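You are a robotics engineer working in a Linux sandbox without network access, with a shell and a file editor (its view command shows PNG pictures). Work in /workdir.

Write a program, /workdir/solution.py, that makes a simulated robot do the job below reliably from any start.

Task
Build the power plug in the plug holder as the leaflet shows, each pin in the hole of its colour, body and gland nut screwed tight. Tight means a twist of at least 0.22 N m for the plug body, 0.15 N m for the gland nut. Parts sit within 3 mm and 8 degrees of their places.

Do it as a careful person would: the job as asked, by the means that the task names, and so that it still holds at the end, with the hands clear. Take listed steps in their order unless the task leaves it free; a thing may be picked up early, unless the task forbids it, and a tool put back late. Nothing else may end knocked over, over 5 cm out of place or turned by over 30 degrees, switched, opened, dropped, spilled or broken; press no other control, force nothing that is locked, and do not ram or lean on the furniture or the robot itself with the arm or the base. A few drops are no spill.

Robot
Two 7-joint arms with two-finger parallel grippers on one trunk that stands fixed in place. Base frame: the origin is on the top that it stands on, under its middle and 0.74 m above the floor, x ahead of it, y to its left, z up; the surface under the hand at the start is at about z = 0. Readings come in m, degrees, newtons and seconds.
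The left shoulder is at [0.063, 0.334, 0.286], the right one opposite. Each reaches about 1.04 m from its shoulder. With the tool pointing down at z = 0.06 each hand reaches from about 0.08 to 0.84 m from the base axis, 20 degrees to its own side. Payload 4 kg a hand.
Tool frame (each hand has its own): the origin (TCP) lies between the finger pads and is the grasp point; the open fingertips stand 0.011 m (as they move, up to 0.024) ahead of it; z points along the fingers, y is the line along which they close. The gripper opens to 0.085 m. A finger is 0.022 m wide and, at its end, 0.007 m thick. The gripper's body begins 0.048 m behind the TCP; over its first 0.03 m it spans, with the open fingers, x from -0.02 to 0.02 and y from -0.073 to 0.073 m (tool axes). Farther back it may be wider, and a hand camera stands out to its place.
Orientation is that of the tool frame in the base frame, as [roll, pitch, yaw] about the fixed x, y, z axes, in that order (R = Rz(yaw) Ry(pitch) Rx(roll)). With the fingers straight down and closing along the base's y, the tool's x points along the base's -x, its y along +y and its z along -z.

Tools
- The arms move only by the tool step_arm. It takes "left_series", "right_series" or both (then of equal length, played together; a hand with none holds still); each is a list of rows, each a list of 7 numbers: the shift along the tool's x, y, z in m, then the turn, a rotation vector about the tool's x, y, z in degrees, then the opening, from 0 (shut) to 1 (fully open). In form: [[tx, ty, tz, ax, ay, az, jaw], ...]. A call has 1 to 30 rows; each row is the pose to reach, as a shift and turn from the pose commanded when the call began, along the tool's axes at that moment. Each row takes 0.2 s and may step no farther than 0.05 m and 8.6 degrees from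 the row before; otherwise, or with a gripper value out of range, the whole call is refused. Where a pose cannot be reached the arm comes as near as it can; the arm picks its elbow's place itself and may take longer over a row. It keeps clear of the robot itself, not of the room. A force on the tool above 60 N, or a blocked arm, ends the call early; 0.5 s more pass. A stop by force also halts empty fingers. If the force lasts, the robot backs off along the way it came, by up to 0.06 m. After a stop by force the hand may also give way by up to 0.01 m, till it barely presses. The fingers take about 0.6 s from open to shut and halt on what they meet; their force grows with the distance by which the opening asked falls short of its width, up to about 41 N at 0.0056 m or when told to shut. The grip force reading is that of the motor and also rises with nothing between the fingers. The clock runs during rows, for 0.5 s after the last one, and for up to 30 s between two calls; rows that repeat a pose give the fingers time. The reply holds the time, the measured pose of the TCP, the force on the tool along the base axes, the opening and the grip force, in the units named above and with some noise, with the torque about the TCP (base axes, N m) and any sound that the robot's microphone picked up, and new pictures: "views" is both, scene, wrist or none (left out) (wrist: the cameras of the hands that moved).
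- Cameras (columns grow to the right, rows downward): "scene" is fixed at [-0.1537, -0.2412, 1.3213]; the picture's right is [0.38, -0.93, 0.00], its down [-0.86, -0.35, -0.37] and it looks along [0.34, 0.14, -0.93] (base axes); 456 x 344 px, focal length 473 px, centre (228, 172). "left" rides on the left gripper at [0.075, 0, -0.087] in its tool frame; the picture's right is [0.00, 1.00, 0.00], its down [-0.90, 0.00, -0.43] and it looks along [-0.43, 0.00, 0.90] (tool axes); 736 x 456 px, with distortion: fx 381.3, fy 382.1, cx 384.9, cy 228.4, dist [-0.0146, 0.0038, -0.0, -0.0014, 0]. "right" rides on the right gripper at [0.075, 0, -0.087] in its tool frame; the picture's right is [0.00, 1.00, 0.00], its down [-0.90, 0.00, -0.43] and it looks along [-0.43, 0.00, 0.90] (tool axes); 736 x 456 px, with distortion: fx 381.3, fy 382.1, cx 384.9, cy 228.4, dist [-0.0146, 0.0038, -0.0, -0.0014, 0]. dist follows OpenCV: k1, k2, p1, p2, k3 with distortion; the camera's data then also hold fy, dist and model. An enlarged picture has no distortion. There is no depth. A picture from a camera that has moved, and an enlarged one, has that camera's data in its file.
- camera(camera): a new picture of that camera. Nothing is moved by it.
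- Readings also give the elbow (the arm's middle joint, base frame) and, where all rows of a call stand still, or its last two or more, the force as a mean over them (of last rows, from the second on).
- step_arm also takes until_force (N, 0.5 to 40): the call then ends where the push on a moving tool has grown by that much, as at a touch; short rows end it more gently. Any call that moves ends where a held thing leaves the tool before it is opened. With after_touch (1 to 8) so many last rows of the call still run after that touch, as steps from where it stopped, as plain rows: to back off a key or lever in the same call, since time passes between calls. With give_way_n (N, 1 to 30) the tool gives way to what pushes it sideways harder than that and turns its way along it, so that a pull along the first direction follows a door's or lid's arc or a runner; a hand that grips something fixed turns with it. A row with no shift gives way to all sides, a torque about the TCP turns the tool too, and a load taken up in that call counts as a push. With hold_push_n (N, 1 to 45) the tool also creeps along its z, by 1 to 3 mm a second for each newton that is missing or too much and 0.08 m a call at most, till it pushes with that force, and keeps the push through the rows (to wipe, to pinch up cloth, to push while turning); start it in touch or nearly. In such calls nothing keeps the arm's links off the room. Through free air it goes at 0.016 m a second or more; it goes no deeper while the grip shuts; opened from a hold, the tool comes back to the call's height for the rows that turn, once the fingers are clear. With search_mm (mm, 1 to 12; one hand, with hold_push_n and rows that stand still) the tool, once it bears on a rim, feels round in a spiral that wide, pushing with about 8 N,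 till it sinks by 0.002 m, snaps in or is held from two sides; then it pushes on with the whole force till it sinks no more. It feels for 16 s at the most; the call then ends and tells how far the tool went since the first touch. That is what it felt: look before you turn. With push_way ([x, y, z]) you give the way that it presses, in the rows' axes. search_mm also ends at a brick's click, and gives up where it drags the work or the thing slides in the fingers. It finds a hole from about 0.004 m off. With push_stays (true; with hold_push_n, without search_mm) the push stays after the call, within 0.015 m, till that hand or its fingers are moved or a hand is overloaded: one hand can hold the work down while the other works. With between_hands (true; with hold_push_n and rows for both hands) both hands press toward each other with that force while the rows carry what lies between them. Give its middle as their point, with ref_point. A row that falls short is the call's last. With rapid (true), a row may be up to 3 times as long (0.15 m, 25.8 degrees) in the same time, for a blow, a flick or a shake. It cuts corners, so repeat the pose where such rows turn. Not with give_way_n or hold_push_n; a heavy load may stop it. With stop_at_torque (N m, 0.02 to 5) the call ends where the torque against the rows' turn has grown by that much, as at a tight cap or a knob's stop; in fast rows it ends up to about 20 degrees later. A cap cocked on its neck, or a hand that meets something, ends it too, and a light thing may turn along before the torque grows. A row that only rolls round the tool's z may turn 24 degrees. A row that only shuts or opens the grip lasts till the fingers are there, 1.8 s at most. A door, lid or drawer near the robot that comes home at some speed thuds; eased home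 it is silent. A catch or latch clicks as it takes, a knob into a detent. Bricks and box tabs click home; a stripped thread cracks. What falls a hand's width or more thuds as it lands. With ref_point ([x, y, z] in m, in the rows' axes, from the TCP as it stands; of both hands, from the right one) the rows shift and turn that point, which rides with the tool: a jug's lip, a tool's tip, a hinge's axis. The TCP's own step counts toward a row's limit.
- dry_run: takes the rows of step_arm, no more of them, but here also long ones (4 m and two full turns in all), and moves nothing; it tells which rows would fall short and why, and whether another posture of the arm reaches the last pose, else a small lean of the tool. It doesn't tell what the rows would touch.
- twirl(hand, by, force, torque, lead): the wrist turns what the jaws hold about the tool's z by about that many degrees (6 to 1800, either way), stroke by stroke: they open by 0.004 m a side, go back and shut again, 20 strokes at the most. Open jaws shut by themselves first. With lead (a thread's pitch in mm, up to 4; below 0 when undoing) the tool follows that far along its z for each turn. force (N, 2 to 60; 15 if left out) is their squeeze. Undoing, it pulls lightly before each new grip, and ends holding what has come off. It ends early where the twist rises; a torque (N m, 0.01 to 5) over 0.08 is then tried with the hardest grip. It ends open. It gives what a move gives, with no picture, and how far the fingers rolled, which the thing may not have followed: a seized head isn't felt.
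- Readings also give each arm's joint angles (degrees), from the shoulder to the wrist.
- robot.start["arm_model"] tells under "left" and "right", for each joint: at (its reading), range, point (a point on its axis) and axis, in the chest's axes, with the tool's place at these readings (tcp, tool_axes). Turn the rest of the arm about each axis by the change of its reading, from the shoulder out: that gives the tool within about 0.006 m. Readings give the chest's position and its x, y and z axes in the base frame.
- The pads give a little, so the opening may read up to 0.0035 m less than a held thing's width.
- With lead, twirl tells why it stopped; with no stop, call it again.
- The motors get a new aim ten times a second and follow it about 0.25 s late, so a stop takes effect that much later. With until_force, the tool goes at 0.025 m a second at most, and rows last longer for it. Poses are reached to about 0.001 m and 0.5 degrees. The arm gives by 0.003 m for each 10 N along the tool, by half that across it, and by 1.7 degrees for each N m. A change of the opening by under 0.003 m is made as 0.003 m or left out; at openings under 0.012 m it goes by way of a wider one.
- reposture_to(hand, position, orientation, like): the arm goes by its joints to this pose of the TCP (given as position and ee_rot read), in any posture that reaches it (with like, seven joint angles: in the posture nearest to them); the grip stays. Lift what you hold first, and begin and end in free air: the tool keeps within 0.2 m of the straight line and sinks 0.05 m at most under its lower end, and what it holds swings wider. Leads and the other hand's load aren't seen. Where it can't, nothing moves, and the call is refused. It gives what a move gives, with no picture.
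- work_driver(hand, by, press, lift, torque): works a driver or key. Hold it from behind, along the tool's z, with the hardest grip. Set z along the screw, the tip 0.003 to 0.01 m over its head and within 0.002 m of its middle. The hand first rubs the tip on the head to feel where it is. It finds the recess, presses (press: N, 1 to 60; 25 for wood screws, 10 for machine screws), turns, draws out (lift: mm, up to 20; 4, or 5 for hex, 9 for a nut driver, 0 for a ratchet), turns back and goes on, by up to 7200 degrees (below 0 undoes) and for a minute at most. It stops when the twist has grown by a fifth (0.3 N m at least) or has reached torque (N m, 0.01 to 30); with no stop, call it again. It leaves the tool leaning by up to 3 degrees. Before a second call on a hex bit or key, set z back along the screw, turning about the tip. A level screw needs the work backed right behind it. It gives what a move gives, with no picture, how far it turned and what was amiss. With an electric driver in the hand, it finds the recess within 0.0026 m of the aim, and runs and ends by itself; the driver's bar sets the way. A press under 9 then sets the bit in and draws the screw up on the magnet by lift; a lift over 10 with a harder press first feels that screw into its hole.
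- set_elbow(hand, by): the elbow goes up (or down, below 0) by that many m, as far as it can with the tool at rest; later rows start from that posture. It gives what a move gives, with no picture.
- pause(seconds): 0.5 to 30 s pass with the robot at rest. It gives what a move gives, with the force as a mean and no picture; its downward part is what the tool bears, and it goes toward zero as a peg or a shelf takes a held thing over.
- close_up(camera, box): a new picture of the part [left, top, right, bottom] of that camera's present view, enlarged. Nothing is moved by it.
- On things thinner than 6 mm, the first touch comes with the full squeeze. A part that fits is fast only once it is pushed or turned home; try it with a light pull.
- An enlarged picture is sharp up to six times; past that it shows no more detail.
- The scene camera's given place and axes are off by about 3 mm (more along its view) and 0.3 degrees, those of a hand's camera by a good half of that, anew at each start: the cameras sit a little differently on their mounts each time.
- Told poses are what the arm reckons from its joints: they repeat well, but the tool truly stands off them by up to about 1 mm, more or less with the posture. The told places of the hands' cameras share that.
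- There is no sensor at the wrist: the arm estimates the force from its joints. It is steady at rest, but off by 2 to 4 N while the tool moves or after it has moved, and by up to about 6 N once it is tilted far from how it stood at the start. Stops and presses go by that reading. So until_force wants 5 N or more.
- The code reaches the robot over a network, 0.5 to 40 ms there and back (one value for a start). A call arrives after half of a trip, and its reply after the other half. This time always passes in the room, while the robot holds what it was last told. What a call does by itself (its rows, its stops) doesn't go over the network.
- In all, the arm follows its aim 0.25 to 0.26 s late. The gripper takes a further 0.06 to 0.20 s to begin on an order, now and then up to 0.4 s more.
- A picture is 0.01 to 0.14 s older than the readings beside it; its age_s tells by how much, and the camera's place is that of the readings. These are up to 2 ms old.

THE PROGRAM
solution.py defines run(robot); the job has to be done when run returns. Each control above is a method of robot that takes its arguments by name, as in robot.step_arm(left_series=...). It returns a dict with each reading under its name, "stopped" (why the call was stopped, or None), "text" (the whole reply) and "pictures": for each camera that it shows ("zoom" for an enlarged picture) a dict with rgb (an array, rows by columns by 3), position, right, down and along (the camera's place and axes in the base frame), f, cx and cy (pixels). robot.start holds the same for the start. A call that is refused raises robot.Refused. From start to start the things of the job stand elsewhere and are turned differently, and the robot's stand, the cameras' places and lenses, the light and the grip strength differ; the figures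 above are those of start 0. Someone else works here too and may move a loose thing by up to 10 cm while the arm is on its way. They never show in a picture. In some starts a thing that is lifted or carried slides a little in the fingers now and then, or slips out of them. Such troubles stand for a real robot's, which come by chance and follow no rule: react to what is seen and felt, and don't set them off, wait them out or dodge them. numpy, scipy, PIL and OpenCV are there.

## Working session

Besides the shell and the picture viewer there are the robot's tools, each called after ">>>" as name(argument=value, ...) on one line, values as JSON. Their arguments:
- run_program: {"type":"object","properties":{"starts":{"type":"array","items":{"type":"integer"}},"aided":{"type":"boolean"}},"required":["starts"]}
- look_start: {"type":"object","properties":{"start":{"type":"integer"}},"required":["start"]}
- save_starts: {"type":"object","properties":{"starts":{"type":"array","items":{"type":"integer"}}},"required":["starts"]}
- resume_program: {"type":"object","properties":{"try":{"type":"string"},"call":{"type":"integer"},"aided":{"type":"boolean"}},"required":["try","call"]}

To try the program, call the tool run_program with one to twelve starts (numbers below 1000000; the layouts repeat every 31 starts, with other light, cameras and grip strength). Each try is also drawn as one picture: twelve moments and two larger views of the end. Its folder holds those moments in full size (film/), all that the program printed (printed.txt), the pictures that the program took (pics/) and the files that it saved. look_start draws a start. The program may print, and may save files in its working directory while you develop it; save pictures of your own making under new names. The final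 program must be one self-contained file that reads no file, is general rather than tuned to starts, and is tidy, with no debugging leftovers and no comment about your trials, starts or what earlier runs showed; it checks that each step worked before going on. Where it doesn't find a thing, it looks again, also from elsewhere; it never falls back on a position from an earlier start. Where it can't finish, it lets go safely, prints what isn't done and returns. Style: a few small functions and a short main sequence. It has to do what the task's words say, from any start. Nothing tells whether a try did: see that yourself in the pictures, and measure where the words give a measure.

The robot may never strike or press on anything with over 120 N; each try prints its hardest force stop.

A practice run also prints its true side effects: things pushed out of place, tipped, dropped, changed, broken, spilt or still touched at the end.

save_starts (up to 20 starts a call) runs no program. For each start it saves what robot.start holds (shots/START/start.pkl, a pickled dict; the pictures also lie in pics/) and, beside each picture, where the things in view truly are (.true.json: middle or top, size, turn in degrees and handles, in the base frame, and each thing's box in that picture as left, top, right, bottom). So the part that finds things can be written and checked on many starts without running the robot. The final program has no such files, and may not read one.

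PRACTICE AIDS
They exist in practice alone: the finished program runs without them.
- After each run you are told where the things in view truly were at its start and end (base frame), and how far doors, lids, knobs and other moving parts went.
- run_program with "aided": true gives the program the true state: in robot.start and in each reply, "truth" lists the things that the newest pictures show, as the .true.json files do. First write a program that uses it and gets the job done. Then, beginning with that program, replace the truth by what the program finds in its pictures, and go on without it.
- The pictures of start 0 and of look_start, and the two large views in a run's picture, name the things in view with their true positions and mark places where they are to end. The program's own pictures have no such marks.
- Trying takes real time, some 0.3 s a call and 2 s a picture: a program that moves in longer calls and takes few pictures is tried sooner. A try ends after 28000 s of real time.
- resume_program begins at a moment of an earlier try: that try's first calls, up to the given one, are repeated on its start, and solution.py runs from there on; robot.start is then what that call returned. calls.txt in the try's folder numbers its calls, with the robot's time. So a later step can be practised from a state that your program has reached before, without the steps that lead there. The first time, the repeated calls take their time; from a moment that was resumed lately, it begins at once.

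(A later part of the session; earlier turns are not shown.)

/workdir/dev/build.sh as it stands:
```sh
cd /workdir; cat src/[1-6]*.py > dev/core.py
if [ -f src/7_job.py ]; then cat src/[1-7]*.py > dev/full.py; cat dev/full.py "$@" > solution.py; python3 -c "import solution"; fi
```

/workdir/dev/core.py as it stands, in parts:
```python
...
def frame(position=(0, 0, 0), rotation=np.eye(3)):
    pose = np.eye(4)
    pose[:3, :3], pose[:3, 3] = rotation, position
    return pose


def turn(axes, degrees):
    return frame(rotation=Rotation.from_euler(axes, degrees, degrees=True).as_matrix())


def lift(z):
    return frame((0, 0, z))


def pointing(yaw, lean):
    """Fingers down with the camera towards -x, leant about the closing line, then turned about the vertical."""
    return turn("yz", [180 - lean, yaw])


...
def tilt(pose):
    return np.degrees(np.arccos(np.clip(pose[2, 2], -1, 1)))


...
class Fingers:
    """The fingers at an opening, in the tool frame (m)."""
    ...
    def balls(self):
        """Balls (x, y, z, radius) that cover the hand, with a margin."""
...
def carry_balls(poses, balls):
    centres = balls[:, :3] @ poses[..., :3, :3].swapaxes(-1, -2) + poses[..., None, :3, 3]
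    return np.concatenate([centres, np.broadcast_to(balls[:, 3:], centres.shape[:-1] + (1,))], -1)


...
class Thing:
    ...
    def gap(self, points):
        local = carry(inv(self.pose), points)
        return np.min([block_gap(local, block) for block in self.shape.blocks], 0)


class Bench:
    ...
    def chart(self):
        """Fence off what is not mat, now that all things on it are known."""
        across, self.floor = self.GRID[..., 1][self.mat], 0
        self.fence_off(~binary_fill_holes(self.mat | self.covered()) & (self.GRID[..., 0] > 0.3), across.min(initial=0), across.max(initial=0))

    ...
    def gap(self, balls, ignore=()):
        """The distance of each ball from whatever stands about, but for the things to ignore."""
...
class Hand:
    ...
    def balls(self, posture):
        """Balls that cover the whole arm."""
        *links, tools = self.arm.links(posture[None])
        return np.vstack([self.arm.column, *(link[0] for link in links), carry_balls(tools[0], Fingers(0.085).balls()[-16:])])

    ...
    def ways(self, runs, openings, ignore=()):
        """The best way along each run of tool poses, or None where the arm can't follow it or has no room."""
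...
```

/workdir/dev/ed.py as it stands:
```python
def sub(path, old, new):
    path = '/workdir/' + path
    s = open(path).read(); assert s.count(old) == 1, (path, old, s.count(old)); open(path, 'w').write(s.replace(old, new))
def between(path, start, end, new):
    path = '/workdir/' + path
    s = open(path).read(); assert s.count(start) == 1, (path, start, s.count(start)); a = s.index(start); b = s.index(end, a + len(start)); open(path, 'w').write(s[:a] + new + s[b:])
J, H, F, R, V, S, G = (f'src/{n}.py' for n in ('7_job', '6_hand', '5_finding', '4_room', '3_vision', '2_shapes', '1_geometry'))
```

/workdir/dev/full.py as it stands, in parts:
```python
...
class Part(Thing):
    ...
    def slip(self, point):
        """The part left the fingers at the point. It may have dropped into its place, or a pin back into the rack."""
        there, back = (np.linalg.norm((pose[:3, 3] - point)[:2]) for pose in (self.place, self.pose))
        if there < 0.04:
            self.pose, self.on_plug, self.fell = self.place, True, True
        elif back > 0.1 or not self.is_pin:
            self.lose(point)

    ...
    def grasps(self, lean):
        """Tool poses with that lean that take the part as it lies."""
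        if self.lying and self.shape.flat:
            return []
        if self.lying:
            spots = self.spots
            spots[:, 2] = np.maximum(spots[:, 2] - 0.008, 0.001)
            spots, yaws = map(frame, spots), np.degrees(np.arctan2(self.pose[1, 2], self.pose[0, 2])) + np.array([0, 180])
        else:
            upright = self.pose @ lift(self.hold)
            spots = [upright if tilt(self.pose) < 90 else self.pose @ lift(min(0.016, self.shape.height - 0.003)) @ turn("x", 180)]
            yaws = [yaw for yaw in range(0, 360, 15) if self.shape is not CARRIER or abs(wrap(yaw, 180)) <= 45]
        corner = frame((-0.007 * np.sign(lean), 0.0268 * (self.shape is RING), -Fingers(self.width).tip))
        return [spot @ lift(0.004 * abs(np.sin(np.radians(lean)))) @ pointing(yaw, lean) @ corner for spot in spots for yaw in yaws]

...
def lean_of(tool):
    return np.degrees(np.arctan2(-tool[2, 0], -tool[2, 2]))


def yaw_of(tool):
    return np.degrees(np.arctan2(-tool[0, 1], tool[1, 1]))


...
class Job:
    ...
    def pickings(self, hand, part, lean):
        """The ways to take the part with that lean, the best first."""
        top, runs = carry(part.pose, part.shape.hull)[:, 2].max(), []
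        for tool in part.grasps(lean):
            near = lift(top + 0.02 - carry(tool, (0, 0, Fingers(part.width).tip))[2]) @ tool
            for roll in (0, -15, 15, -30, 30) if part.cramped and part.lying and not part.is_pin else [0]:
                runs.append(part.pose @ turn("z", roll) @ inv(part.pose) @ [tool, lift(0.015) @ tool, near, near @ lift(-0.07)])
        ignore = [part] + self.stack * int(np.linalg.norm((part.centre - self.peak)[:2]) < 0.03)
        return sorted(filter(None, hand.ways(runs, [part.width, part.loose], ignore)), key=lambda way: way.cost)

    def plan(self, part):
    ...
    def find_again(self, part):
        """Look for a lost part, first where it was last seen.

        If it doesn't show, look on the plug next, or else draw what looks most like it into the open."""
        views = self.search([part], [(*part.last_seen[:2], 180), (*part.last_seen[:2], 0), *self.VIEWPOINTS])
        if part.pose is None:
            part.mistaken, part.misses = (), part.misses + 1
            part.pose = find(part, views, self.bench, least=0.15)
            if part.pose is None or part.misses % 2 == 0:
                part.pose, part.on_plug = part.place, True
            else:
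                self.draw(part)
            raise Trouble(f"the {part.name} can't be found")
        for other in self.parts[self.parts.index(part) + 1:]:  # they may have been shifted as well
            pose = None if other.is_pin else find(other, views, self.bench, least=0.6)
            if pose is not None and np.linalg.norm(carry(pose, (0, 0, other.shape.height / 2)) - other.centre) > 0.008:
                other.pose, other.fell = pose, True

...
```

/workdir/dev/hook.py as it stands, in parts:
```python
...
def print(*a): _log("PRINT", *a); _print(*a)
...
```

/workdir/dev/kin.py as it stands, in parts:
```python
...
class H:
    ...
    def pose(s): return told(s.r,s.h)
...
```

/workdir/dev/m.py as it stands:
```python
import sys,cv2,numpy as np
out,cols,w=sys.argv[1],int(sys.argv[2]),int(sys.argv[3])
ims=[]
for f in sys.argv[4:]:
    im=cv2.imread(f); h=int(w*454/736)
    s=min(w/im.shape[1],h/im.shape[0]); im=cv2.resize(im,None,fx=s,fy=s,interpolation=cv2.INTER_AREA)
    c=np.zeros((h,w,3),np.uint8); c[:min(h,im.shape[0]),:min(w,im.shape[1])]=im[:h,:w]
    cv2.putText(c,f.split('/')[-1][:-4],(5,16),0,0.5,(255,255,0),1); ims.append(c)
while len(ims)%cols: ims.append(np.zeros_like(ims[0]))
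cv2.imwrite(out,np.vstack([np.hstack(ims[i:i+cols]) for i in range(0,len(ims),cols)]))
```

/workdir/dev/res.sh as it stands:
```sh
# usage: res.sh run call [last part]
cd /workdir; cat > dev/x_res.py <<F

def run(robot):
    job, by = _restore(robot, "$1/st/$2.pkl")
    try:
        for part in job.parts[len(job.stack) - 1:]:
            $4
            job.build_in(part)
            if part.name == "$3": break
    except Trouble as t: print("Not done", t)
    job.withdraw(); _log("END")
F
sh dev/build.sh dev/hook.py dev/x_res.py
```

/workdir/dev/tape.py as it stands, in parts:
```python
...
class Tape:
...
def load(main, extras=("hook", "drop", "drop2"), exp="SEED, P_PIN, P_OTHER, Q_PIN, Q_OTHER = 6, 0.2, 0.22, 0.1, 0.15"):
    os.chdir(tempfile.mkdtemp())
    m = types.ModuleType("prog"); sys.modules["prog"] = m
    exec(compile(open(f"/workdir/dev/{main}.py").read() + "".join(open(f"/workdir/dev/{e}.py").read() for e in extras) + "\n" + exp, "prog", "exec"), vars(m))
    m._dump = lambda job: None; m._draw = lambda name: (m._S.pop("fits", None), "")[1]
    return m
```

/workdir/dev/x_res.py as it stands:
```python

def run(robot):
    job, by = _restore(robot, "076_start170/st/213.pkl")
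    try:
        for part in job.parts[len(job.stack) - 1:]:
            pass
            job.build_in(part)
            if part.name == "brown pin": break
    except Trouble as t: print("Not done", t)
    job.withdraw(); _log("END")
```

```bash
cd /workdir; sed 's/\[0\.[0-9]*, [0-9., ]*\]/[..]/' runs/080_start170/log.txt | cut -c1-230 | grep -v travel | head -50
```

```text
   0.0 #0   STATE build_in brown pin
   0.0 #0   STATE find_again brown pin
 425.5 #23  search 6 brown pin [ 511. -136.    7.] tilt 90; true [203. 226.  51.] yaw -136 tilt 11  [[-0.2, -0.5, 1.2], [-0.6, -0.2, 0.6]] [8.3s]
 425.5 #23  STATE inspect brown pin
 444.0 #26  sight brown pin False o7 [..] [-0.4 -8.4  0.1 -1.   1.3 -0. ] [ 511.4 -136.3    6.7] yaw -90.0 tilt 90 true [203. 226.  51.] yaw -136 tilt 11 [1.2s]
 448.3 #29  sight brown pin False o8 [..] [-0.2 -1.  -0.5  2.8 -3.9 -0. ] [ 511.4 -136.3    6.7] yaw -90.0 tilt 90 true [203. 226.  51.] yaw -136 tilt 11 [1.3s]
 451.9 #32  sight brown pin False o9 [..] [ 0.  -0.4 -1.4  6.8  1.6  0. ] [ 511.4 -136.3    6.7] yaw -90.0 tilt 90 true [203. 226.  51.] yaw -136 tilt 11 [1.3s]
 451.9 #32  STATE find_again brown pin
 517.2 #62  search 7 brown pin [553. 415.   7.] tilt 90; true [203. 226.  51.] yaw -136 tilt 11  [[-0.2, -0.5, 1.2], [-0.6, -0.2, 0.5]] [13.2s]
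 517.2 #62  STATE inspect brown pin
 551.9 #71  sight brown pin False o17 [..] [-0.   0.3  3.5 -1.9 -1.1  0. ] [553.3 415.1   6.7] yaw 0.0 tilt 90 true [203. 226.  51.] yaw -136 tilt 11 [1.3s]
 555.3 #74  sight brown pin False o18 [..] [-0.   0.5  3.6 -1.  -1.3  0. ] [553.3 415.1   6.7] yaw 0.0 tilt 90 true [203. 226.  51.] yaw -136 tilt 11 [1.2s]
 559.7 #77  sight brown pin False o19 [..] [ 0.1  0.9 -0.1 -2.3 -1.5  0. ] [553.3 415.1   6.7] yaw 0.0 tilt 90 true [203. 226.  51.] yaw -136 tilt 11 [1.3s]
 559.7 #77  STATE find_again brown pin
 672.3 #129 search 11 brown pin [574. -99.   7.] tilt 90; true [203. 226.  51.] yaw -136 tilt 11  [[0.1, -0.5, 0.7], [-0.6, -0.2, 0.5]] [20.5s]
 672.3 #129 STATE inspect brown pin
 697.7 #132 sight brown pin False o31 [..] [-0.   0.3 -7.3  1.9 -1.4 -0. ] [573.7 -98.7   6.7] yaw 180.0 tilt 90 true [203. 226.  51.] yaw -136 tilt 11 [1.5s]
 702.5 #135 sight brown pin False o32 [..] [ 0.   1.1 -7.4  2.1 -0.9 -0. ] [573.7 -98.7   6.7] yaw 180.0 tilt 90 true [203. 226.  51.] yaw -136 tilt 11 [1.3s]
 706.4 #138 sight brown pin False o33 [..] [-0.1  1.9 -7.3  2.2 -0.8  0. ] [573.7 -98.7   6.7] yaw 180.0 tilt 90 true [203. 226.  51.] yaw -136 tilt 11 [1.3s]
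 706.4 #138 STATE find_again brown pin
 762.7 #162 search 6 brown pin [ 537. -393.    7.] tilt 90; true [203. 226.  51.] yaw -136 tilt 11  [[0.1, -0.5, 0.7], [-0.6, -0.2, 0.5]] [8.6s]
 762.7 #162 STATE inspect brown pin
 762.7 #162 STATE find_again brown pin
 880.3 #209 search 10 brown pin [550. -99.   7.] tilt 90; true [203. 226.  51.] yaw -136 tilt 11  [[0.1, -0.5, 0.7], [-0.6, -0.2, 0.5]] [18.8s]
 880.3 #209 STATE inspect brown pin
 905.9 #213 sight brown pin False o50 [..] [-0.  -4.2 -1.9  2.2 -2.  -0. ] [550.  -99.    6.7] yaw -174.3 tilt 90 true [203. 226.  51.] yaw -136 tilt 11 [1.3s]
 909.7 #216 sight brown pin False o51 [..] [ 0.1 -0.3 -1.1  5.3 -3.3 -0. ] [550.  -99.    6.7] yaw -174.3 tilt 90 true [203. 226.  51.] yaw -136 tilt 11 [1.3s]
 913.5 #219 sight brown pin False o52 [..] [-0.  -4.2 -1.6  2.3 -2.2 -0. ] [550.  -99.    6.7] yaw -174.3 tilt 90 true [203. 226.  51.] yaw -136 tilt 11 [1.3s]
 913.5 #219 STATE find_again brown pin
1052.0 #281 search 12 brown pin NONE true [203. 226.  51.] yaw -136 tilt 11  [[0.1, -0.5, 0.7], [-0.6, -0.2, 0.5]] [32.0s]
1052.0 #281 STATE draw brown pin
1052.0 #281 draw TROUBLE neither hand has room there 
1052.0 #281 PRINT Trying again: neither hand has room there.
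1052.0 #281 STATE find_again brown pin
1096.8 #298 search 5 brown pin [ 511. -135.    7.] tilt 90; true [203. 226.  51.] yaw -136 tilt 11  [[0.1, -0.5, 0.7], [-0.6, -0.2, 0.5]] [6.9s]
1096.8 #298 STATE inspect brown pin
1112.2 #301 sight brown pin False o70 [..] [-0.1  3.2 -1.3 -1.1 -2.6  0. ] [ 510.9 -135.4    6.7] yaw 82.6 tilt 90 true [203. 226.  51.] yaw -136 tilt 11 [1.6s]
1116.7 #304 sight brown pin False o71 [..] [-0.2  6.8  0.4 -2.8 -0.3  0. ] [ 510.9 -135.4    6.7] yaw 82.6 tilt 90 true [203. 226.  51.] yaw -136 tilt 11 [1.4s]
1121.0 #307 sight brown pin False o72 [..] [-0.1  3.1 -1.3 -1.3 -2.9  0. ] [ 510.9 -135.4    6.7] yaw 82.6 tilt 90 true [203. 226.  51.] yaw -136 tilt 11 [1.4s]
1121.0 #307 STATE find_again brown pin
1184.2 #336 search 7 brown pin [513. 455.   7.] tilt 90; true [203. 226.  51.] yaw -136 tilt 11  [[0.1, -0.5, 0.7], [-0.6, -0.2, 0.5]] [12.1s]
1184.2 #336 STATE inspect brown pin
1206.2 #340 sight brown pin False o80 [..] [ 0.4 -3.   7.2 -1.   3.8  0. ] [512.6 455.4   6.7] yaw 90.0 tilt 90 true [203. 226.  51.] yaw -136 tilt 11 [1.3s]
1210.1 #343 sight brown pin False o81 [..] [ 0.4 -3.   3.1  0.7  0.   0. ] [512.6 455.4   6.7] yaw 90.0 tilt 90 true [203. 226.  51.] yaw -136 tilt 11 [1.5s]
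1222.1 #347 sight brown pin False o82 [..] [ 0.3  1.3  3.4 -0.8  0.8 -0. ] [512.6 455.4   6.7] yaw 90.0 tilt 90 true [203. 226.  51.] yaw -136 tilt 11 [1.4s]
1222.1 #347 STATE find_again brown pin
1271.6 #371 search 6 brown pin [ 536. -392.    7.] tilt 90; true [203. 226.  51.] yaw -136 tilt 11  [[0.1, -0.5, 0.7], [-0.6, -0.2, 0.5]] [7.9s]
1271.6 #371 STATE inspect brown pin
1271.6 #371 STATE find_again brown pin
1359.6 #405 search 7 brown pin [555. 415.   7.] tilt 90; true [203. 226.  51.] yaw -136 tilt 11  [[0.1, -0.5, 0.7], [-0.6, -0.2, 0.5]] [10.0s]
```

```bash
cd /workdir/dev; python3 - <<'E'
from ed import *
sub(J, '''        If it doesn't show, look on the plug next, or else draw what looks most like it into the open."""
''', '''        If other things are taken for it or nothing shows, look on the plug, or draw what is most like it into the open."""
        if len(part.mistaken) % 3 == 2:
            part.pose, part.on_plug = part.place, True
            return
''')
sub(J, "        if there < 0.04:\n", "        if there < (0.065 if self.is_pin else 0.04):\n")
E
cd ..; sh dev/res.sh 076_start170 213 "brown pin" pass
```

```text
(no output)
```

>>> resume_program(try="076_start170", call=213, aided=true)

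```text
start 170: the program ran to its end; ended at 1357 s after 424 calls; force stops 0; side effects: none; picture: runs/081_start170/film.png
truly, at the start (base frame, m): plug shell middle [0.131, 0.115, 0.032], turned -93.0 degrees; contact carrier middle [0.197, 0.646, 0.015], turned 46.0 degrees; green contact pin middle [0.23, -0.148, 0.049], turned -90.0 degrees; brown contact pin middle [0.23, -0.034, 0.048], turned -90.0 degrees; black contact pin middle [0.23, -0.186, 0.048], turned -90.0 degrees; grey contact pin middle [0.23, -0.072, 0.048], turned -90.0 degrees; blue contact pin middle [0.23, -0.11, 0.048], turned -90.0 degrees; pin retainer middle [0.363, 0.453, 0.006], turned -9.0 degrees; sealing ring middle [0.36, 0.149, 0.004], turned -170.0 degrees; clamping cage middle [0.189, -0.147, 0.012], turned 16.0 degrees; cable grommet middle [0.397, 0.216, 0.013], turned 98.0 degrees; plug body middle [0.34, 0.35, 0.03], turned 121.0 degrees; gland nut middle [0.264, 0.074, 0.017], turned 86.0 degrees; leaflet middle [0.609, 0.161, 0.133], turned -90.0 degrees; parts carton middle [0.605, -0.24, 0.075], turned -92.0 degrees; parts carton middle [0.605, 0.56, 0.075], turned -87.0 degrees
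truly, at the end (base frame, m): plug shell middle [0.239, 0.225, 0.042], turned -90.0 degrees; contact carrier middle [0.24, 0.225, 0.069], turned -91.0 degrees; green contact pin middle [0.226, 0.226, 0.062], turned -60.0 degrees; brown contact pin middle [0.193, 0.2, 0.015], turned -6.0 degrees; black contact pin middle [0.23, -0.186, 0.048], turned -90.0 degrees; grey contact pin middle [0.23, -0.072, 0.048], turned -90.0 degrees; blue contact pin middle [0.23, -0.11, 0.048], turned -90.0 degrees; pin retainer middle [0.363, 0.453, 0.006], turned -9.0 degrees; sealing ring middle [0.36, 0.149, 0.004], turned -170.0 degrees; clamping cage middle [0.189, -0.147, 0.012], turned 16.0 degrees; cable grommet middle [0.397, 0.216, 0.013], turned 98.0 degrees; plug body middle [0.34, 0.35, 0.03], turned 121.0 degrees; gland nut middle [0.264, 0.074, 0.017], turned 86.0 degrees
Trying again: the brown pin doesn't show in its place.
Trying again: the brown pin doesn't show in its place.
Trying again: the brown pin doesn't show in its place.
Not done practice cap
```

```bash
cd /workdir; sed 's/\[0\.[0-9]*, [0-9., ]*\]/[..]/' runs/081_start170/log.txt | cut -c1-210 | grep -v travel | head -60
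```

```text
   0.0 #0   STATE build_in brown pin
   0.0 #0   STATE find_again brown pin
 425.6 #23  search 6 brown pin [ 511. -137.    7.] tilt 90; true [203. 226.  51.] yaw -136 tilt 11  [[-0.2, -0.5, 1.2], [-0.6, -0.2, 0.6]] [8.1s]
 425.6 #23  STATE inspect brown pin
 442.4 #26  sight brown pin False o7 [..] [-0.1  2.5 -2.2 -0.6 -3.2  0. ] [ 510.9 -137.     6.7] yaw 82.6 tilt 90 true [203. 226.  51.] yaw -136 tilt 11 [1.3s]
 447.2 #29  sight brown pin False o8 [..] [-0.1  5.8 -1.  -2.3 -0.1  0. ] [ 510.9 -137.     6.7] yaw 82.6 tilt 90 true [203. 226.  51.] yaw -136 tilt 11 [1.2s]
 452.0 #32  sight brown pin False o9 [..] [-0.1  2.6 -2.6 -0.6 -3.   0. ] [ 510.9 -137.     6.7] yaw 82.6 tilt 90 true [203. 226.  51.] yaw -136 tilt 11 [1.4s]
 452.0 #32  STATE find_again brown pin
 515.8 #61  search 7 brown pin [554. 416.   7.] tilt 90; true [203. 226.  51.] yaw -136 tilt 11  [[-0.2, -0.5, 1.2], [-0.6, -0.2, 0.5]] [12.1s]
 515.8 #61  STATE inspect brown pin
 548.3 #69  sight brown pin False o17 [..] [ 0.7 -9.4  1.7 -6.2  4.2  0. ] [554.4 416.    6.7] yaw 0.0 tilt 90 true [203. 226.  51.] yaw -136 tilt 11 [1.2s]
 551.6 #72  sight brown pin False o18 [..] [ 0.   0.9  3.2 -1.3 -1.   0. ] [554.4 416.    6.7] yaw 0.0 tilt 90 true [203. 226.  51.] yaw -136 tilt 11 [1.2s]
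 556.0 #75  sight brown pin False o19 [..] [-0.  -0.1 -1.2 -3.4 -1.1  0. ] [554.4 416.    6.7] yaw 0.0 tilt 90 true [203. 226.  51.] yaw -136 tilt 11 [1.2s]
 556.0 #75  STATE find_again brown pin
 561.9 #78  sight_stack o20 [0.66] [ 0.1  0.3 -0.3 -0.1 -0.4  0. ] [0.4s]
 561.9 #79  check TROUBLE the brown pin doesn't show in its place o21 [..] [ 1.5 -0.  -1.9  0.1  0.5 -0. ]
 561.9 #79  PRINT Trying again: the brown pin doesn't show in its place.
 561.9 #79  STATE inspect brown pin
 568.3 #82  sight brown pin False o22 [..] [-3.7 -0.1 -0.1  1.  -2.5 -0. ] [240.4 224.5  50.5] yaw 179.9 tilt 1 true [203. 226.  51.] yaw -136 tilt 11 [1.5s]
 573.2 #85  sight brown pin True o23 [..] [ -6.4 -15.9   0.1  -0.9   2.6  -0. ] [205.5 226.2  50.9] yaw 179.9 tilt 8 true [203. 226.  51.] yaw -136 tilt 11 [1.5s]
 579.7 #88  sight brown pin True o24 [..] [ -3.6 -14.4   0.3   2.3  -2.3   0. ] [206.  228.   50.3] yaw 179.7 tilt 8 true [203. 226.  51.] yaw -136 tilt 11 [1.5s]
 579.7 #88  plan brown pin right lean -22 yaw -0 cost 1.71 at [211.3  224.85 100.66] [1.0s]
 587.7 #92  sight brown pin True o25 [0.48] [ 1.4  1.7  0.2  1.8 -0.7  0. ] [204.6 226.3  50.6] yaw 179.8 tilt 8 true [203. 226.  51.] yaw -136 tilt 11 [0.1s]
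 589.8 #95  sight brown pin True o26 [0.55] [ 1.8  0.3  0.9  1.1 -4.2  0. ] [202.9 226.   51.8] yaw 180.0 tilt 12 true [203. 226.  51.] yaw -136 tilt 11 [0.1s]
 589.8 #95  STATE inspect brown pin
 596.0 #98  sight brown pin False o27 [..] [-0.4 -0.8 -0.2 -0.7  0.4 -0. ] [202.9 226.   51.8] yaw 180.0 tilt 12 true [203. 226.  51.] yaw -136 tilt 11 [1.3s]
 601.3 #101 sight brown pin True o28 [..] [ 0.4 -0.9 -0.3 -1.1 -0.5 -0. ] [203.1 226.3  50.4] yaw 180.0 tilt 11 true [203. 226.  51.] yaw -136 tilt 11 [1.8s]
 601.3 #101 plan brown pin None [0.3s]
 607.5 #104 search 1   [[-0.2, -0.5, 1.2], [-0.6, -0.2, 0.5]] [0.3s]
 607.5 #104 plan brown pin None [0.3s]
 607.5 #104 STATE draw brown pin
 641.9 #108    step_arm STOP stopped in row 8 (right hand): until_force [ 1.1 -1.9  1.5] z 0.116 []
 651.5 #112 draw brown pin from [203. 226.  50.] right lean 0 yaw -180 cost -2.66 at [122.46  96.73 116.05] [27.1s]
 651.5 #112 STATE find_again brown pin
 656.0 #116 sight_stack o30 [0.56] [ 0.2 -0.2 -0.6  0.4 -0.2 -0.2] [0.4s]
 656.0 #117 check TROUBLE the brown pin doesn't show in its place o31 [..] [-2.4 -0.6 -3.7 -0.2  1.5  0. ]
 656.0 #117 PRINT Trying again: the brown pin doesn't show in its place.
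 656.0 #117 STATE inspect brown pin
 658.6 #120 sight brown pin False o32 [..] [-12.5  -5.   -0.3   3.7  -7.4   0. ] [240.3 225.   49.9] yaw 179.6 tilt 1 true [193. 200.  15.] yaw -96 tilt 86 [1.4s]
 663.4 #123 sight brown pin False o33 [..] [-16.5   1.8   0.9  -0.3   9.    0. ] [240.3 225.   49.9] yaw 179.6 tilt 1 true [193. 200.  15.] yaw -96 tilt 86 [1.3s]
 669.7 #126 sight brown pin False o34 [..] [ -8.6   1.    0.  -12.  -11.5   0. ] [240.3 225.   49.9] yaw 179.6 tilt 1 true [193. 200.  15.] yaw -96 tilt 86 [1.4s]
 678.0 #130 sight brown pin False o35 [..] [-15.2  10.8   0.7   5.    0.8  -0. ] [240.3 225.   49.9] yaw 179.6 tilt 1 true [193. 200.  15.] yaw -96 tilt 86 [1.6s]
 685.0 #133 sight brown pin True o36 [..] [ -7.1   0.7   0.1  10.2 -17.5   0. ] [201.4 238.   51.9] yaw 179.6 tilt 10 true [193. 200.  15.] yaw -96 tilt 86 [1.8s]
 685.0 #133 STATE find_again brown pin
 818.7 #195 search 12 brown pin [ 536. -390.    7.] tilt 90; true [193. 200.  15.] yaw -96 tilt 86  [[-0.2, -0.5, 1.2], [-0.6, -0.2, 0.6]] [24.7s]
 818.7 #195 STATE inspect brown pin
 818.7 #195 STATE find_again brown pin
 950.0 #247 search 11 brown pin [563. -99.   7.] tilt 90; true [193. 200.  15.] yaw -96 tilt 86  [[-0.2, -0.5, 1.2], [-0.6, -0.2, 0.5]] [20.1s]
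 950.0 #247 STATE inspect brown pin
 973.8 #250 sight brown pin False o60 [..] [-0.1  1.6 -8.4  2.  -0.7  0. ] [563.1 -99.1   6.7] yaw -5.7 tilt 90 true [193. 200.  15.] yaw -96 tilt 86 [1.3s]
 978.2 #253 sight brown pin False o61 [..] [ 0.6 -7.3  4.  -3.6 -0.8  0. ] [563.1 -99.1   6.7] yaw -5.7 tilt 90 true [193. 200.  15.] yaw -96 tilt 86 [1.2s]
 982.5 #256 sight brown pin False o62 [..] [-0.   1.1 -8.4  2.1 -0.8 -0. ] [563.1 -99.1   6.7] yaw -5.7 tilt 90 true [193. 200.  15.] yaw -96 tilt 86 [1.5s]
 982.5 #256 STATE find_again brown pin
1004.5 #264 sight_stack o63 [0.56] [-0.2  0.3  0.2 -0.2 -0.4  0.1] [0.4s]
1004.5 #265 check TROUBLE the brown pin doesn't show in its place o64 [..] [ 0.8 -1.7 -4.8  0.2 -0.1  0. ]
1004.5 #265 PRINT Trying again: the brown pin doesn't show in its place.
1004.5 #265 STATE inspect brown pin
1010.0 #268 sight brown pin False o65 [..] [-4.3 -1.3 -0.1  1.1 -2.1 -0. ] [240.9 224.6  50.1] yaw 179.7 tilt 1 true [193. 200.  15.] yaw -96 tilt 86 [1.5s]
1014.9 #271 sight brown pin False o66 [..] [-14.8 -12.7   0.1   1.1   2.5   0. ] [240.9 224.6  50.1] yaw 179.7 tilt 1 true [193. 200.  15.] yaw -96 tilt 86 [1.3s]
1021.1 #274 sight brown pin False o67 [..] [-8.9  4.4 -0.1  5.9  0.4  0. ] [240.9 224.6  50.1] yaw 179.7 tilt 1 true [193. 200.  15.] yaw -96 tilt 86 [1.4s]
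```

```bash
cd /workdir/dev; python3 - <<'E'
from ed import *
sub(J, '''            upright = self.pose @ lift(self.hold)
            spots = [upright if tilt(self.pose) < 90 else self.pose @ lift(min(0.016, self.shape.height - 0.003)) @ turn("x", 180)]
''', '''            spots = [self.pose @ lift(self.hold + 0.009 * (self.is_pin and self.perched))]
            if tilt(self.pose) > 90:
                spots = [self.pose @ lift(min(0.016, self.shape.height - 0.003)) @ turn("x", 180)]
''')
E
cd ..; sh dev/res.sh 076_start170 213 "brown pin" "part.pose, part.on_plug = part.place, True"
```

```text
(no output)
```

>>> resume_program(try="076_start170", call=213, aided=true)

```text
start 170: the program ran to its end; ended at 447 s after 43 calls; force stops 0; side effects: none; picture: runs/082_start170/film.png
truly, at the start (base frame, m): plug shell middle [0.131, 0.115, 0.032], turned -93.0 degrees; contact carrier middle [0.197, 0.646, 0.015], turned 46.0 degrees; green contact pin middle [0.23, -0.148, 0.049], turned -90.0 degrees; brown contact pin middle [0.23, -0.034, 0.048], turned -90.0 degrees; black contact pin middle [0.23, -0.186, 0.048], turned -90.0 degrees; grey contact pin middle [0.23, -0.072, 0.048], turned -90.0 degrees; blue contact pin middle [0.23, -0.11, 0.048], turned -90.0 degrees; pin retainer middle [0.363, 0.453, 0.006], turned -9.0 degrees; sealing ring middle [0.36, 0.149, 0.004], turned -170.0 degrees; clamping cage middle [0.189, -0.147, 0.012], turned 16.0 degrees; cable grommet middle [0.397, 0.216, 0.013], turned 98.0 degrees; plug body middle [0.34, 0.35, 0.03], turned 121.0 degrees; gland nut middle [0.264, 0.074, 0.017], turned 86.0 degrees; leaflet middle [0.609, 0.161, 0.133], turned -90.0 degrees; parts carton middle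 [0.605, -0.24, 0.075], turned -92.0 degrees; parts carton middle [0.605, 0.56, 0.075], turned -87.0 degrees
truly, at the end (base frame, m): plug shell middle [0.238, 0.225, 0.042], turned -90.0 degrees; contact carrier middle [0.238, 0.225, 0.069], turned -92.0 degrees; green contact pin middle [0.401, 0.177, 0.006], turned 42.0 degrees; brown contact pin middle [0.234, 0.21, 0.063], turned -44.0 degrees; black contact pin middle [0.23, -0.186, 0.048], turned -90.0 degrees; grey contact pin middle [0.23, -0.072, 0.048], turned -90.0 degrees; blue contact pin middle [0.23, -0.11, 0.048], turned -90.0 degrees; pin retainer middle [0.363, 0.453, 0.006], turned -9.0 degrees; sealing ring middle [0.36, 0.149, 0.004], turned -170.0 degrees; clamping cage middle [0.189, -0.147, 0.012], turned 16.0 degrees; cable grommet middle [0.397, 0.216, 0.013], turned 98.0 degrees; gland nut middle [0.264, 0.074, 0.017], turned 86.0 degrees
Trying again: the brown pin doesn't show in its place.
```

```bash
cd /workdir; sed 's/\[0\.[0-9]*, [0-9., ]*\]/[..]/' runs/082_start170/log.txt | cut -c1-230 | head -60; ls runs/082_start170/*.jpg
```

```text
   0.0 #0   STATE build_in brown pin
 380.7 #1      travel right glide  380.7s [ 69.  45.  -5.  69.   4.  66. -89.] off [-1. -2.  2. -1.]
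 381.7 #3   sight_stack o1 [0.76] [ 0.1 -0.1 -0.1  0.  -0.   0. ] [0.3s]
 381.7 #4   check TROUBLE the brown pin doesn't show in its place o2 [..] [-2.   0.3 -3.   0.8 -0.5 -0. ]
 381.7 #4   PRINT Trying again: the brown pin doesn't show in its place.
 381.7 #4   STATE inspect brown pin
 383.4 #5      travel right glide  1.7s [ 66.  45.  -8.  66.   6.  69. -74.] off [-2. -3.  2. -1.]
 384.4 #7   sight brown pin False o3 [..] [-12.9 -10.5   0.4  -8.   -4.2   0. ] [240.  225.   50.7] yaw 179.9 tilt 0 true [203. 226.  51.] yaw -136 tilt 11 [1.0s]
 387.7 #8      travel right glide  3.3s [  74.   42.    7.   72.   -5.   66. -127.] off [ 3.  6. -4.  3.]
 388.7 #10  sight brown pin True o4 [..] [-1.6  0.3  0.   0.5  1.6  0. ] [205.8 225.7  50.9] yaw 179.9 tilt 7 true [203. 226.  51.] yaw -136 tilt 11 [1.1s]
 393.7 #11     travel right glide  5.0s [ 64.  48. -23.  65.  18.  71. -26.] off [-17. -36.  28. -17.]
 394.8 #13  sight brown pin False o5 [..] [-1.9  1.9  0.1  3.1  3.4 -0. ] [205.8 225.7  50.9] yaw 179.9 tilt 7 true [203. 226.  51.] yaw -136 tilt 11 [1.2s]
 406.4 #15     travel right JOINTS  11.6s [ 59.  45. -33.  74.  24.  68. 147.] off [-1. -2.  2. -1.]
 407.4 #17  sight brown pin True o6 [..] [ 2.5 -0.1  0.  -0.1 -4.5  0. ] [203.3 225.8  51.2] yaw 179.9 tilt 12 true [203. 226.  51.] yaw -136 tilt 11 [1.4s]
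 407.4 #17  plan brown pin right lean -27 yaw -0 cost 1.06 at [214.75 225.21 109.84] [0.7s]
 411.9 #18     travel right glide  4.5s [ 50.  55. -27.  50.  -3.  89. 112.] off [ -9. -26.  19. -10.]
 413.7 #21  sight brown pin True o7 [0.62] [ 0.5  0.1 -0.4 -0.2 -0.1 -0. ] [202.7 225.8  50.9] yaw 179.9 tilt 12 true [203. 226.  51.] yaw -136 tilt 11 [0.1s]
 415.8 #24  sight brown pin True o8 [0.6] [-0.4 -0.3  0.4 -0.   0.1 -0. ] [203.2 226.1  51.2] yaw 179.9 tilt 12 true [203. 226.  51.] yaw -136 tilt 11 [0.1s]
 424.0 #29     travel right glide brown pin 2.6s [ 52.  54. -24.  42.   6.  92. 113.] off [ -7. -22.  17.  -7.]
 425.1 #31  sight_held brown pin o9 [..] [-0.8 -0.3  0.7 -0.1  0.2 -0. ] right lean -15 yaw 0 cost 0.08 at [234.81 210.66 132.1 ] 0.0104 [0.4s]
 425.1 #32  sight_stack o10 [0.71] [ 0.3  0.6 -0.1  0.1 -0.1 -0.1] [0.4s]
 432.3 #34     let_go brown pin part at [ 0.6  0.2  9.   0.2 -0.   0.3] [2.  0.  2.2]
 434.9 #36  insert o11 [0.93] [ 0.1 -0.1  0.   0.  -0.  -0.7] [0.8s]
 437.5 #37     travel right glide  2.6s [70. 45. -4. 70.  4. 66. 46.] off [-2. -3.  3. -2.]
 438.6 #39  sight_stack o12 [0.59] [ 0.  -0.1  0.1 -0.3 -0.1 -0.2] [0.3s]
 438.6 #40  check brown pin True tint 1.00 absent black 0.16 tint 0.48 o13 [..] [ 1.2 -0.1  0.4 -0.1 -0.1  0. ] [ 1.3 -0.1  0.4 -0.1 -0.1  0. ] true [234. 210.  63.] yaw -134 tilt 0 [0.6s]
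 446.6 #43  END
runs/082_start170/o001_stack.jpg
runs/082_start170/o002_check.jpg
runs/082_start170/o003_sight_brown_pin.jpg
runs/082_start170/o004_sight_brown_pin.jpg
runs/082_start170/o005_sight_brown_pin.jpg
runs/082_start170/o006_sight_brown_pin.jpg
runs/082_start170/o007_sight_brown_pin.jpg
runs/082_start170/o008_sight_brown_pin.jpg
runs/082_start170/o009_held_brown_pin.jpg
runs/082_start170/o010_stack.jpg
runs/082_start170/o011_insert.jpg
runs/082_start170/o012_stack.jpg
runs/082_start170/o013_check_brown_pin.jpg
```

```bash
cd /workdir; r=runs/082_start170; python3 dev/m.py dev/a.png 3 490 $r/o001_stack.jpg $r/o006*.jpg $r/o008*.jpg $r/o009*.jpg $r/o010*.jpg $r/o013*.jpg
```

```text
(no output)
```

View /workdir/dev/a.png

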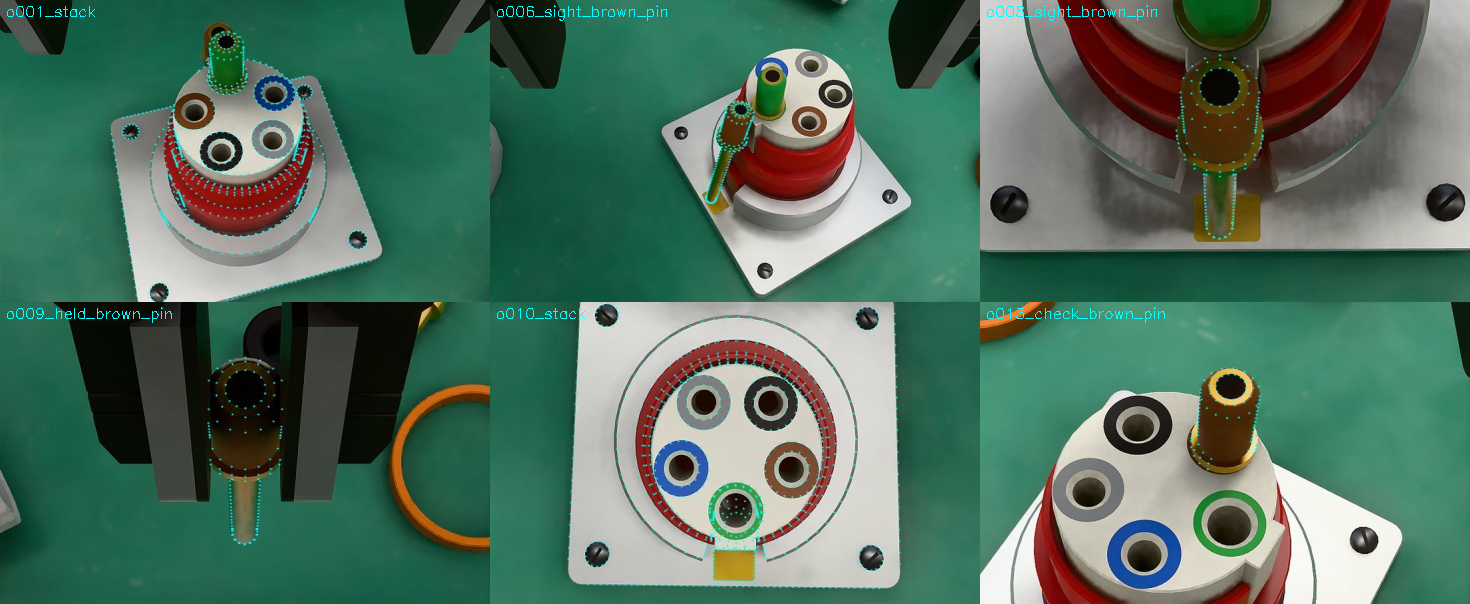

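```bash
cd /workdir/dev; python3 - <<'E'
from ed import *
sub(J, '''        return sorted(filter(None, hand.ways(runs, [part.width, part.loose], ignore)), key=lambda way: way.cost)
''', '''        shut = 0.002 if part.is_pin and part.perched else part.width  # no seated pin may come between the fingers
        return sorted(filter(None, hand.ways(runs, [shut, part.loose], ignore)), key=lambda way: way.cost)
''')
E
cd ..; sh dev/res.sh 076_start170 213 "brown pin" "part.pose, part.on_plug = part.place, True"
```

```text
(no output)
```

>>> resume_program(try="076_start170", call=213, aided=true)

```text
start 170: the program ran to its end; ended at 1322 s after 425 calls; force stops 0; side effects: none; picture: runs/083_start170/film.png
truly, at the start (base frame, m): plug shell middle [0.131, 0.115, 0.032], turned -93.0 degrees; contact carrier middle [0.197, 0.646, 0.015], turned 46.0 degrees; green contact pin middle [0.23, -0.148, 0.049], turned -90.0 degrees; brown contact pin middle [0.23, -0.034, 0.048], turned -90.0 degrees; black contact pin middle [0.23, -0.186, 0.048], turned -90.0 degrees; grey contact pin middle [0.23, -0.072, 0.048], turned -90.0 degrees; blue contact pin middle [0.23, -0.11, 0.048], turned -90.0 degrees; pin retainer middle [0.363, 0.453, 0.006], turned -9.0 degrees; sealing ring middle [0.36, 0.149, 0.004], turned -170.0 degrees; clamping cage middle [0.189, -0.147, 0.012], turned 16.0 degrees; cable grommet middle [0.397, 0.216, 0.013], turned 98.0 degrees; plug body middle [0.34, 0.35, 0.03], turned 121.0 degrees; gland nut middle [0.264, 0.074, 0.017], turned 86.0 degrees; leaflet middle [0.609, 0.161, 0.133], turned -90.0 degrees; parts carton middle [0.605, -0.24, 0.075], turned -92.0 degrees; parts carton middle [0.605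, 0.56, 0.075], turned -87.0 degrees
truly, at the end (base frame, m): plug shell middle [0.239, 0.225, 0.042], turned -90.0 degrees; contact carrier middle [0.24, 0.225, 0.069], turned -91.0 degrees; green contact pin middle [0.226, 0.225, 0.062], turned -60.0 degrees; brown contact pin middle [0.195, 0.195, 0.015], turned -3.0 degrees; black contact pin middle [0.23, -0.186, 0.048], turned -90.0 degrees; grey contact pin middle [0.23, -0.072, 0.048], turned -90.0 degrees; blue contact pin middle [0.23, -0.11, 0.048], turned -90.0 degrees; pin retainer middle [0.363, 0.453, 0.006], turned -9.0 degrees; sealing ring middle [0.36, 0.149, 0.004], turned -170.0 degrees; clamping cage middle [0.189, -0.147, 0.012], turned 16.0 degrees; cable grommet middle [0.397, 0.216, 0.013], turned 98.0 degrees; plug body middle [0.34, 0.35, 0.03], turned 121.0 degrees; gland nut middle [0.264, 0.074, 0.017], turned 86.0 degrees
Trying again: the brown pin doesn't show in its place.
Trying again: the brown pin doesn't show in its place.
Trying again: the brown pin doesn't show in its place.
Trying again: the brown pin doesn't show in its place.
Not done practice cap
```

```bash
cd /workdir; sed 's/\[0\.[0-9]*, [0-9., ]*\]/[..]/' runs/083_start170/log.txt | cut -c1-200 | grep -v travel | sed -n 8,40p
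```

```text
 394.8 #13  sight brown pin True o5 [..] [-0.4 -1.4 -0.5 -2.7  0.8 -0. ] [202.5 227.6  50.3] yaw 179.6 tilt 12 true [203. 226.  51.] yaw -136 tilt 11 [1.2s]
 394.8 #13  plan brown pin None [0.2s]
 400.5 #16  search 1   [[-0.2, -0.5, 1.2], [-0.5, -0.2, 0.4]] [0.2s]
 400.5 #16  plan brown pin None [0.2s]
 400.5 #16  STATE draw brown pin
 427.7 #20     step_arm STOP stopped in row 9 (right hand): until_force [1.7 0.  1.8] z 0.1159 []
 437.3 #24  draw brown pin from [202. 228.  50.] right lean 0 yaw -180 cost -2.63 at [121.71  99.59 115.94] [19.7s]
 437.3 #24  STATE find_again brown pin
 477.5 #46  search 6 brown pin [ 511. -137.    7.] tilt 90; true [195. 195.  15.] yaw -93 tilt 86  [[-0.2, -0.5, 1.2], [-0.6, -0.2, 0.6]] [4.4s]
 477.5 #46  STATE inspect brown pin
 490.6 #49  sight brown pin False o13 [..] [-0.   2.3 -2.4 -0.5 -2.9  0. ] [ 511.3 -137.     6.7] yaw 82.6 tilt 90 true [195. 195.  15.] yaw -93 tilt 86 [1.0s]
 495.1 #52  sight brown pin False o14 [..] [-0.1  5.4 -0.8 -1.6 -0.2  0. ] [ 511.3 -137.     6.7] yaw 82.6 tilt 90 true [195. 195.  15.] yaw -93 tilt 86 [1.0s]
 499.5 #55  sight brown pin False o15 [..] [-0.   2.4 -2.3 -0.8 -2.7  0. ] [ 511.3 -137.     6.7] yaw 82.6 tilt 90 true [195. 195.  15.] yaw -93 tilt 86 [1.0s]
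 499.5 #55  STATE find_again brown pin
 560.0 #84  search 7 brown pin [554. 415.   7.] tilt 90; true [195. 195.  15.] yaw -93 tilt 86  [[-0.2, -0.5, 1.2], [-0.6, -0.2, 0.6]] [8.9s]
 560.0 #84  STATE inspect brown pin
 588.6 #92  sight brown pin False o23 [..] [ 0.   1.2  3.4 -0.7 -1.4 -0. ] [553.8 415.4   6.7] yaw 0.0 tilt 90 true [195. 195.  15.] yaw -93 tilt 86 [1.0s]
 591.6 #95  sight brown pin False o24 [..] [ 0.   4.7  3.1 -4.3 -2.2  0. ] [553.8 415.4   6.7] yaw 0.0 tilt 90 true [195. 195.  15.] yaw -93 tilt 86 [1.0s]
 595.1 #98  sight brown pin False o25 [..] [ 0.2  0.4 -0.6 -1.3 -1.3 -0. ] [553.8 415.4   6.7] yaw 0.0 tilt 90 true [195. 195.  15.] yaw -93 tilt 86 [1.0s]
 595.1 #98  STATE find_again brown pin
 600.1 #101 sight_stack o26 [0.54] [ 0.2  0.6  0.4 -0.  -1.  -0.3] [0.3s]
 600.1 #102 check TROUBLE the brown pin doesn't show in its place o27 [..] [ 1.  -1.6 -4.8  0.3 -0.3  0. ]
 600.1 #102 PRINT Trying again: the brown pin doesn't show in its place.
 600.1 #102 STATE inspect brown pin
 605.6 #105 sight brown pin False o28 [..] [-10.2   4.8   0.1  -2.6 -10.5   0. ] [240.8 224.6  51. ] yaw 179.6 tilt 1 true [195. 195.  15.] yaw -93 tilt 86 [1.0s]
 610.0 #108 sight brown pin False o29 [..] [-11.1  -5.4  -0.   -4.5 -10.2  -0. ] [240.8 224.6  51. ] yaw 179.6 tilt 1 true [195. 195.  15.] yaw -93 tilt 86 [1.1s]
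 616.0 #111 sight brown pin False o30 [..] [-4.3  0.6 -0.1  7.5 -5.9 -0. ] [240.8 224.6  51. ] yaw 179.6 tilt 1 true [195. 195.  15.] yaw -93 tilt 86 [1.0s]
 624.0 #115 sight brown pin False o31 [..] [-13.5   2.    0.3   4.4   0.2   0. ] [240.8 224.6  51. ] yaw 179.6 tilt 1 true [195. 195.  15.] yaw -93 tilt 86 [1.1s]
 630.4 #118 sight brown pin False o32 [..] [ -6.7   0.4   0.   10.  -17.9   0. ] [240.8 224.6  51. ] yaw 179.6 tilt 1 true [195. 195.  15.] yaw -93 tilt 86 [1.3s]
 630.4 #118 STATE find_again brown pin
 703.2 #153 search 9 brown pin [193. 188.   7.] tilt 90; true [195. 195.  15.] yaw -93 tilt 86  [[-0.2, -0.5, 1.2], [-0.6, -0.2, 0.6]] [11.9s]
 703.2 #153 STATE inspect brown pin
 730.8 #160 sight brown pin True o42 [..] [ 0.4 -0.6 -5.  -0.8 -2.9  0. ] [193.7 193.   10.2] yaw -90.7 tilt 80 true [195. 195.  15.] yaw -93 tilt 86 [1.0s]
```

```bash
cd /workdir; sh dev/build.sh; cat > dev/t38.py <<'E'
from cases import *
job=Job(tape.Tape("076_start170")); by={t.name:t for t in job.bench.things}
d=pickle.load(gzip.open("/workdir/runs/083_start170/st/16.pkl"))
for n,v in d["things"].items(): vars(by[n]).update(v)
job.stack=[by[n] for n in d["stack"]]; vars(job.bench).update(d["bench"]); job.bench.chart()
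part=by["brown pin"]; print(part.pose, part.perched, np.linalg.norm((part.centre-job.peak)[:2]))
for lean in job.LEANS:
    rows=[]
    for tool in part.grasps(lean):
        g=[job.bench.gap(carry_balls(tool,Fingers(o).balls()),[part]).min() for o in (0.002,part.width,part.loose)]
        rows.append((min(g),yaw_of(tool),lean_of(tool),np.array(g)*1000))
    rows.sort(key=lambda r:-r[0]); print(lean,[(round(r[1]),round(r[2]),r[3]) for r in rows[:3]], [len(job.pickings(h,part,lean)) for h in job.hands])
E
cd dev; python3 t38.py
```

```text
[[-0.98 -0.01  0.2   0.19]
 [ 0.   -1.   -0.06  0.23]
 [ 0.2  -0.06  0.98  0.01]
 [ 0.    0.    0.    1.  ]] True 0.03759738292009895
0 [(-1, -11, array([-3.92, -2.82,  0.02])), (179, 11, array([-3.92, -2.82,  0.02])), (14, -10, array([-4.19, -3.56, -3.28]))] [0, 0]
-15 [(-1, -26, array([-2.05,  0.97,  5.72])), (14, -25, array([-2.1 ,  0.86,  2.28])), (-15, -27, array([-4.12, -1.64,  1.96]))] [0, 0]
15 [(179, 26, array([-2.05,  0.97,  5.72])), (-166, 25, array([-2.1 ,  0.86,  2.28])), (165, 27, array([-4.12, -1.64,  1.96]))] [0, 0]
-30 [(-151, -22, array([-4.59, -4.36,  1.46])), (-1, -41, array([-4.98, -1.2 ,  5.59])), (165, -18, array([-5.08, -4.4 ,  2.71]))] [0, 0]
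30 [(29, 22, array([-4.59, -4.36,  1.46])), (179, 41, array([-4.98, -1.2 ,  5.59])), (-15, 18, array([-5.08, -4.4 ,  2.71]))] [0, 0]
-45 [(-121, -42, array([-3.68, -3.28, -3.54])), (135, -34, array([-4.19, -3.67, -1.5 ])), (-136, -40, array([-5.3, -4.5, -0.6]))] [0, 0]
45 [(59, 42, array([-3.68, -3.28, -3.54])), (-45, 34, array([-4.19, -3.67, -1.5 ])), (44, 40, array([-5.3, -4.5, -0.6]))] [0, 0]
-60 [(-166, -50, array([-2.91, -1.07,  6.16])), (179, -49, array([-2.94, -1.16,  6.03])), (-151, -52, array([-2.65, -3.47,  3.15]))] [0, 0]
60 [(14, 50, array([-2.91, -1.07,  6.16])), (-1, 49, array([-2.94, -1.16,  6.03])), (29, 52, array([-2.65, -3.47,  3.15]))] [0, 0]
```

```bash
cd /workdir; cat >> dev/t38.py <<'E'
print()
for depth in (0,0.005,0.009):
  for lean in (0,15,30):
    for shift in (-0.007,0.007):
        rows=[]
        for yaw in range(0,360,15):
            tool=part.pose@lift(part.hold+depth)@lift(0.004*abs(np.sin(np.radians(lean))))@pointing(yaw,lean)@frame((shift,0,-Fingers(part.width).tip))
            g=[job.bench.gap(carry_balls(tool,Fingers(o).balls()),[part]).min() for o in (0.002,part.width,part.loose)]
            rows.append((min(g),yaw_of(tool),lean_of(tool),np.array(g)*1000))
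        rows.sort(key=lambda r:-r[0]); print(depth,lean,shift,[(round(r[1]),round(r[2]),r[3]) for r in rows[:2]])
E
cd dev; python3 t38.py | tail -18
```

```text
0 0 -0.007 [(-166, 10, array([0.93, 0.95, 1.28])), (179, 11, array([0.74, 2.54, 5.  ]))]
0 0 0.007 [(14, -10, array([0.93, 0.95, 1.28])), (-1, -11, array([0.74, 2.54, 5.  ]))]
0 15 -0.007 [(-166, 25, array([-5.02, -1.21,  0.6 ])), (179, 26, array([-5.49, -1.68,  4.64]))]
0 15 0.007 [(-1, 4, array([3.56, 3.67, 5.94])), (-15, 3, array([2.93, 2.8 , 3.47]))]
0 30 -0.007 [(-1, 19, array([-2.01, -2.48, -2.12])), (14, 20, array([-2.1 , -2.74, -3.17]))]
0 30 0.007 [(-1, 19, array([5.2 , 5.19, 7.28])), (-15, 18, array([4.1 , 4.12, 4.77]))]
0.005 0 -0.007 [(-166, 10, array([1.48, 2.72, 3.27])), (179, 11, array([1.37, 3.55, 6.68]))]
0.005 0 0.007 [(14, -10, array([1.48, 2.72, 3.27])), (-1, -11, array([1.37, 3.55, 6.68]))]
0.005 15 -0.007 [(179, 26, array([-3.41, -0.87,  6.26])), (-166, 25, array([-3.76, -0.65,  2.88]))]
0.005 15 0.007 [(-1, 4, array([3.77, 4.27, 6.85])), (14, 5, array([2.83, 2.86, 3.61]))]
0.005 30 -0.007 [(-1, 19, array([-3.6 , -1.89,  2.77])), (14, 20, array([-3.66, -2.99,  1.04]))]
0.005 30 0.007 [(-1, 19, array([4.2 , 4.64, 7.4 ])), (14, 20, array([3.28, 3.25, 4.17]))]
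0.009 0 -0.007 [(179, 11, array([1.76, 3.41, 6.07])), (-166, 10, array([1.7 , 1.97, 2.68]))]
0.009 0 0.007 [(-1, -11, array([1.76, 3.41, 6.07])), (14, -10, array([1.7 , 1.97, 2.68]))]
0.009 15 -0.007 [(179, 26, array([-2.05,  0.97,  5.72])), (-166, 25, array([-2.1 ,  0.86,  2.28]))]
0.009 15 0.007 [(-1, 4, array([3.35, 4.09, 6.88])), (-15, 3, array([2.73, 2.67, 3.45]))]
0.009 30 -0.007 [(29, 22, array([-4.59, -4.36,  1.46])), (179, 41, array([-4.98, -1.2 ,  5.59]))]
0.009 30 0.007 [(-1, 19, array([4.  , 4.94, 7.91])), (14, 20, array([3.74, 3.81, 4.47]))]
```

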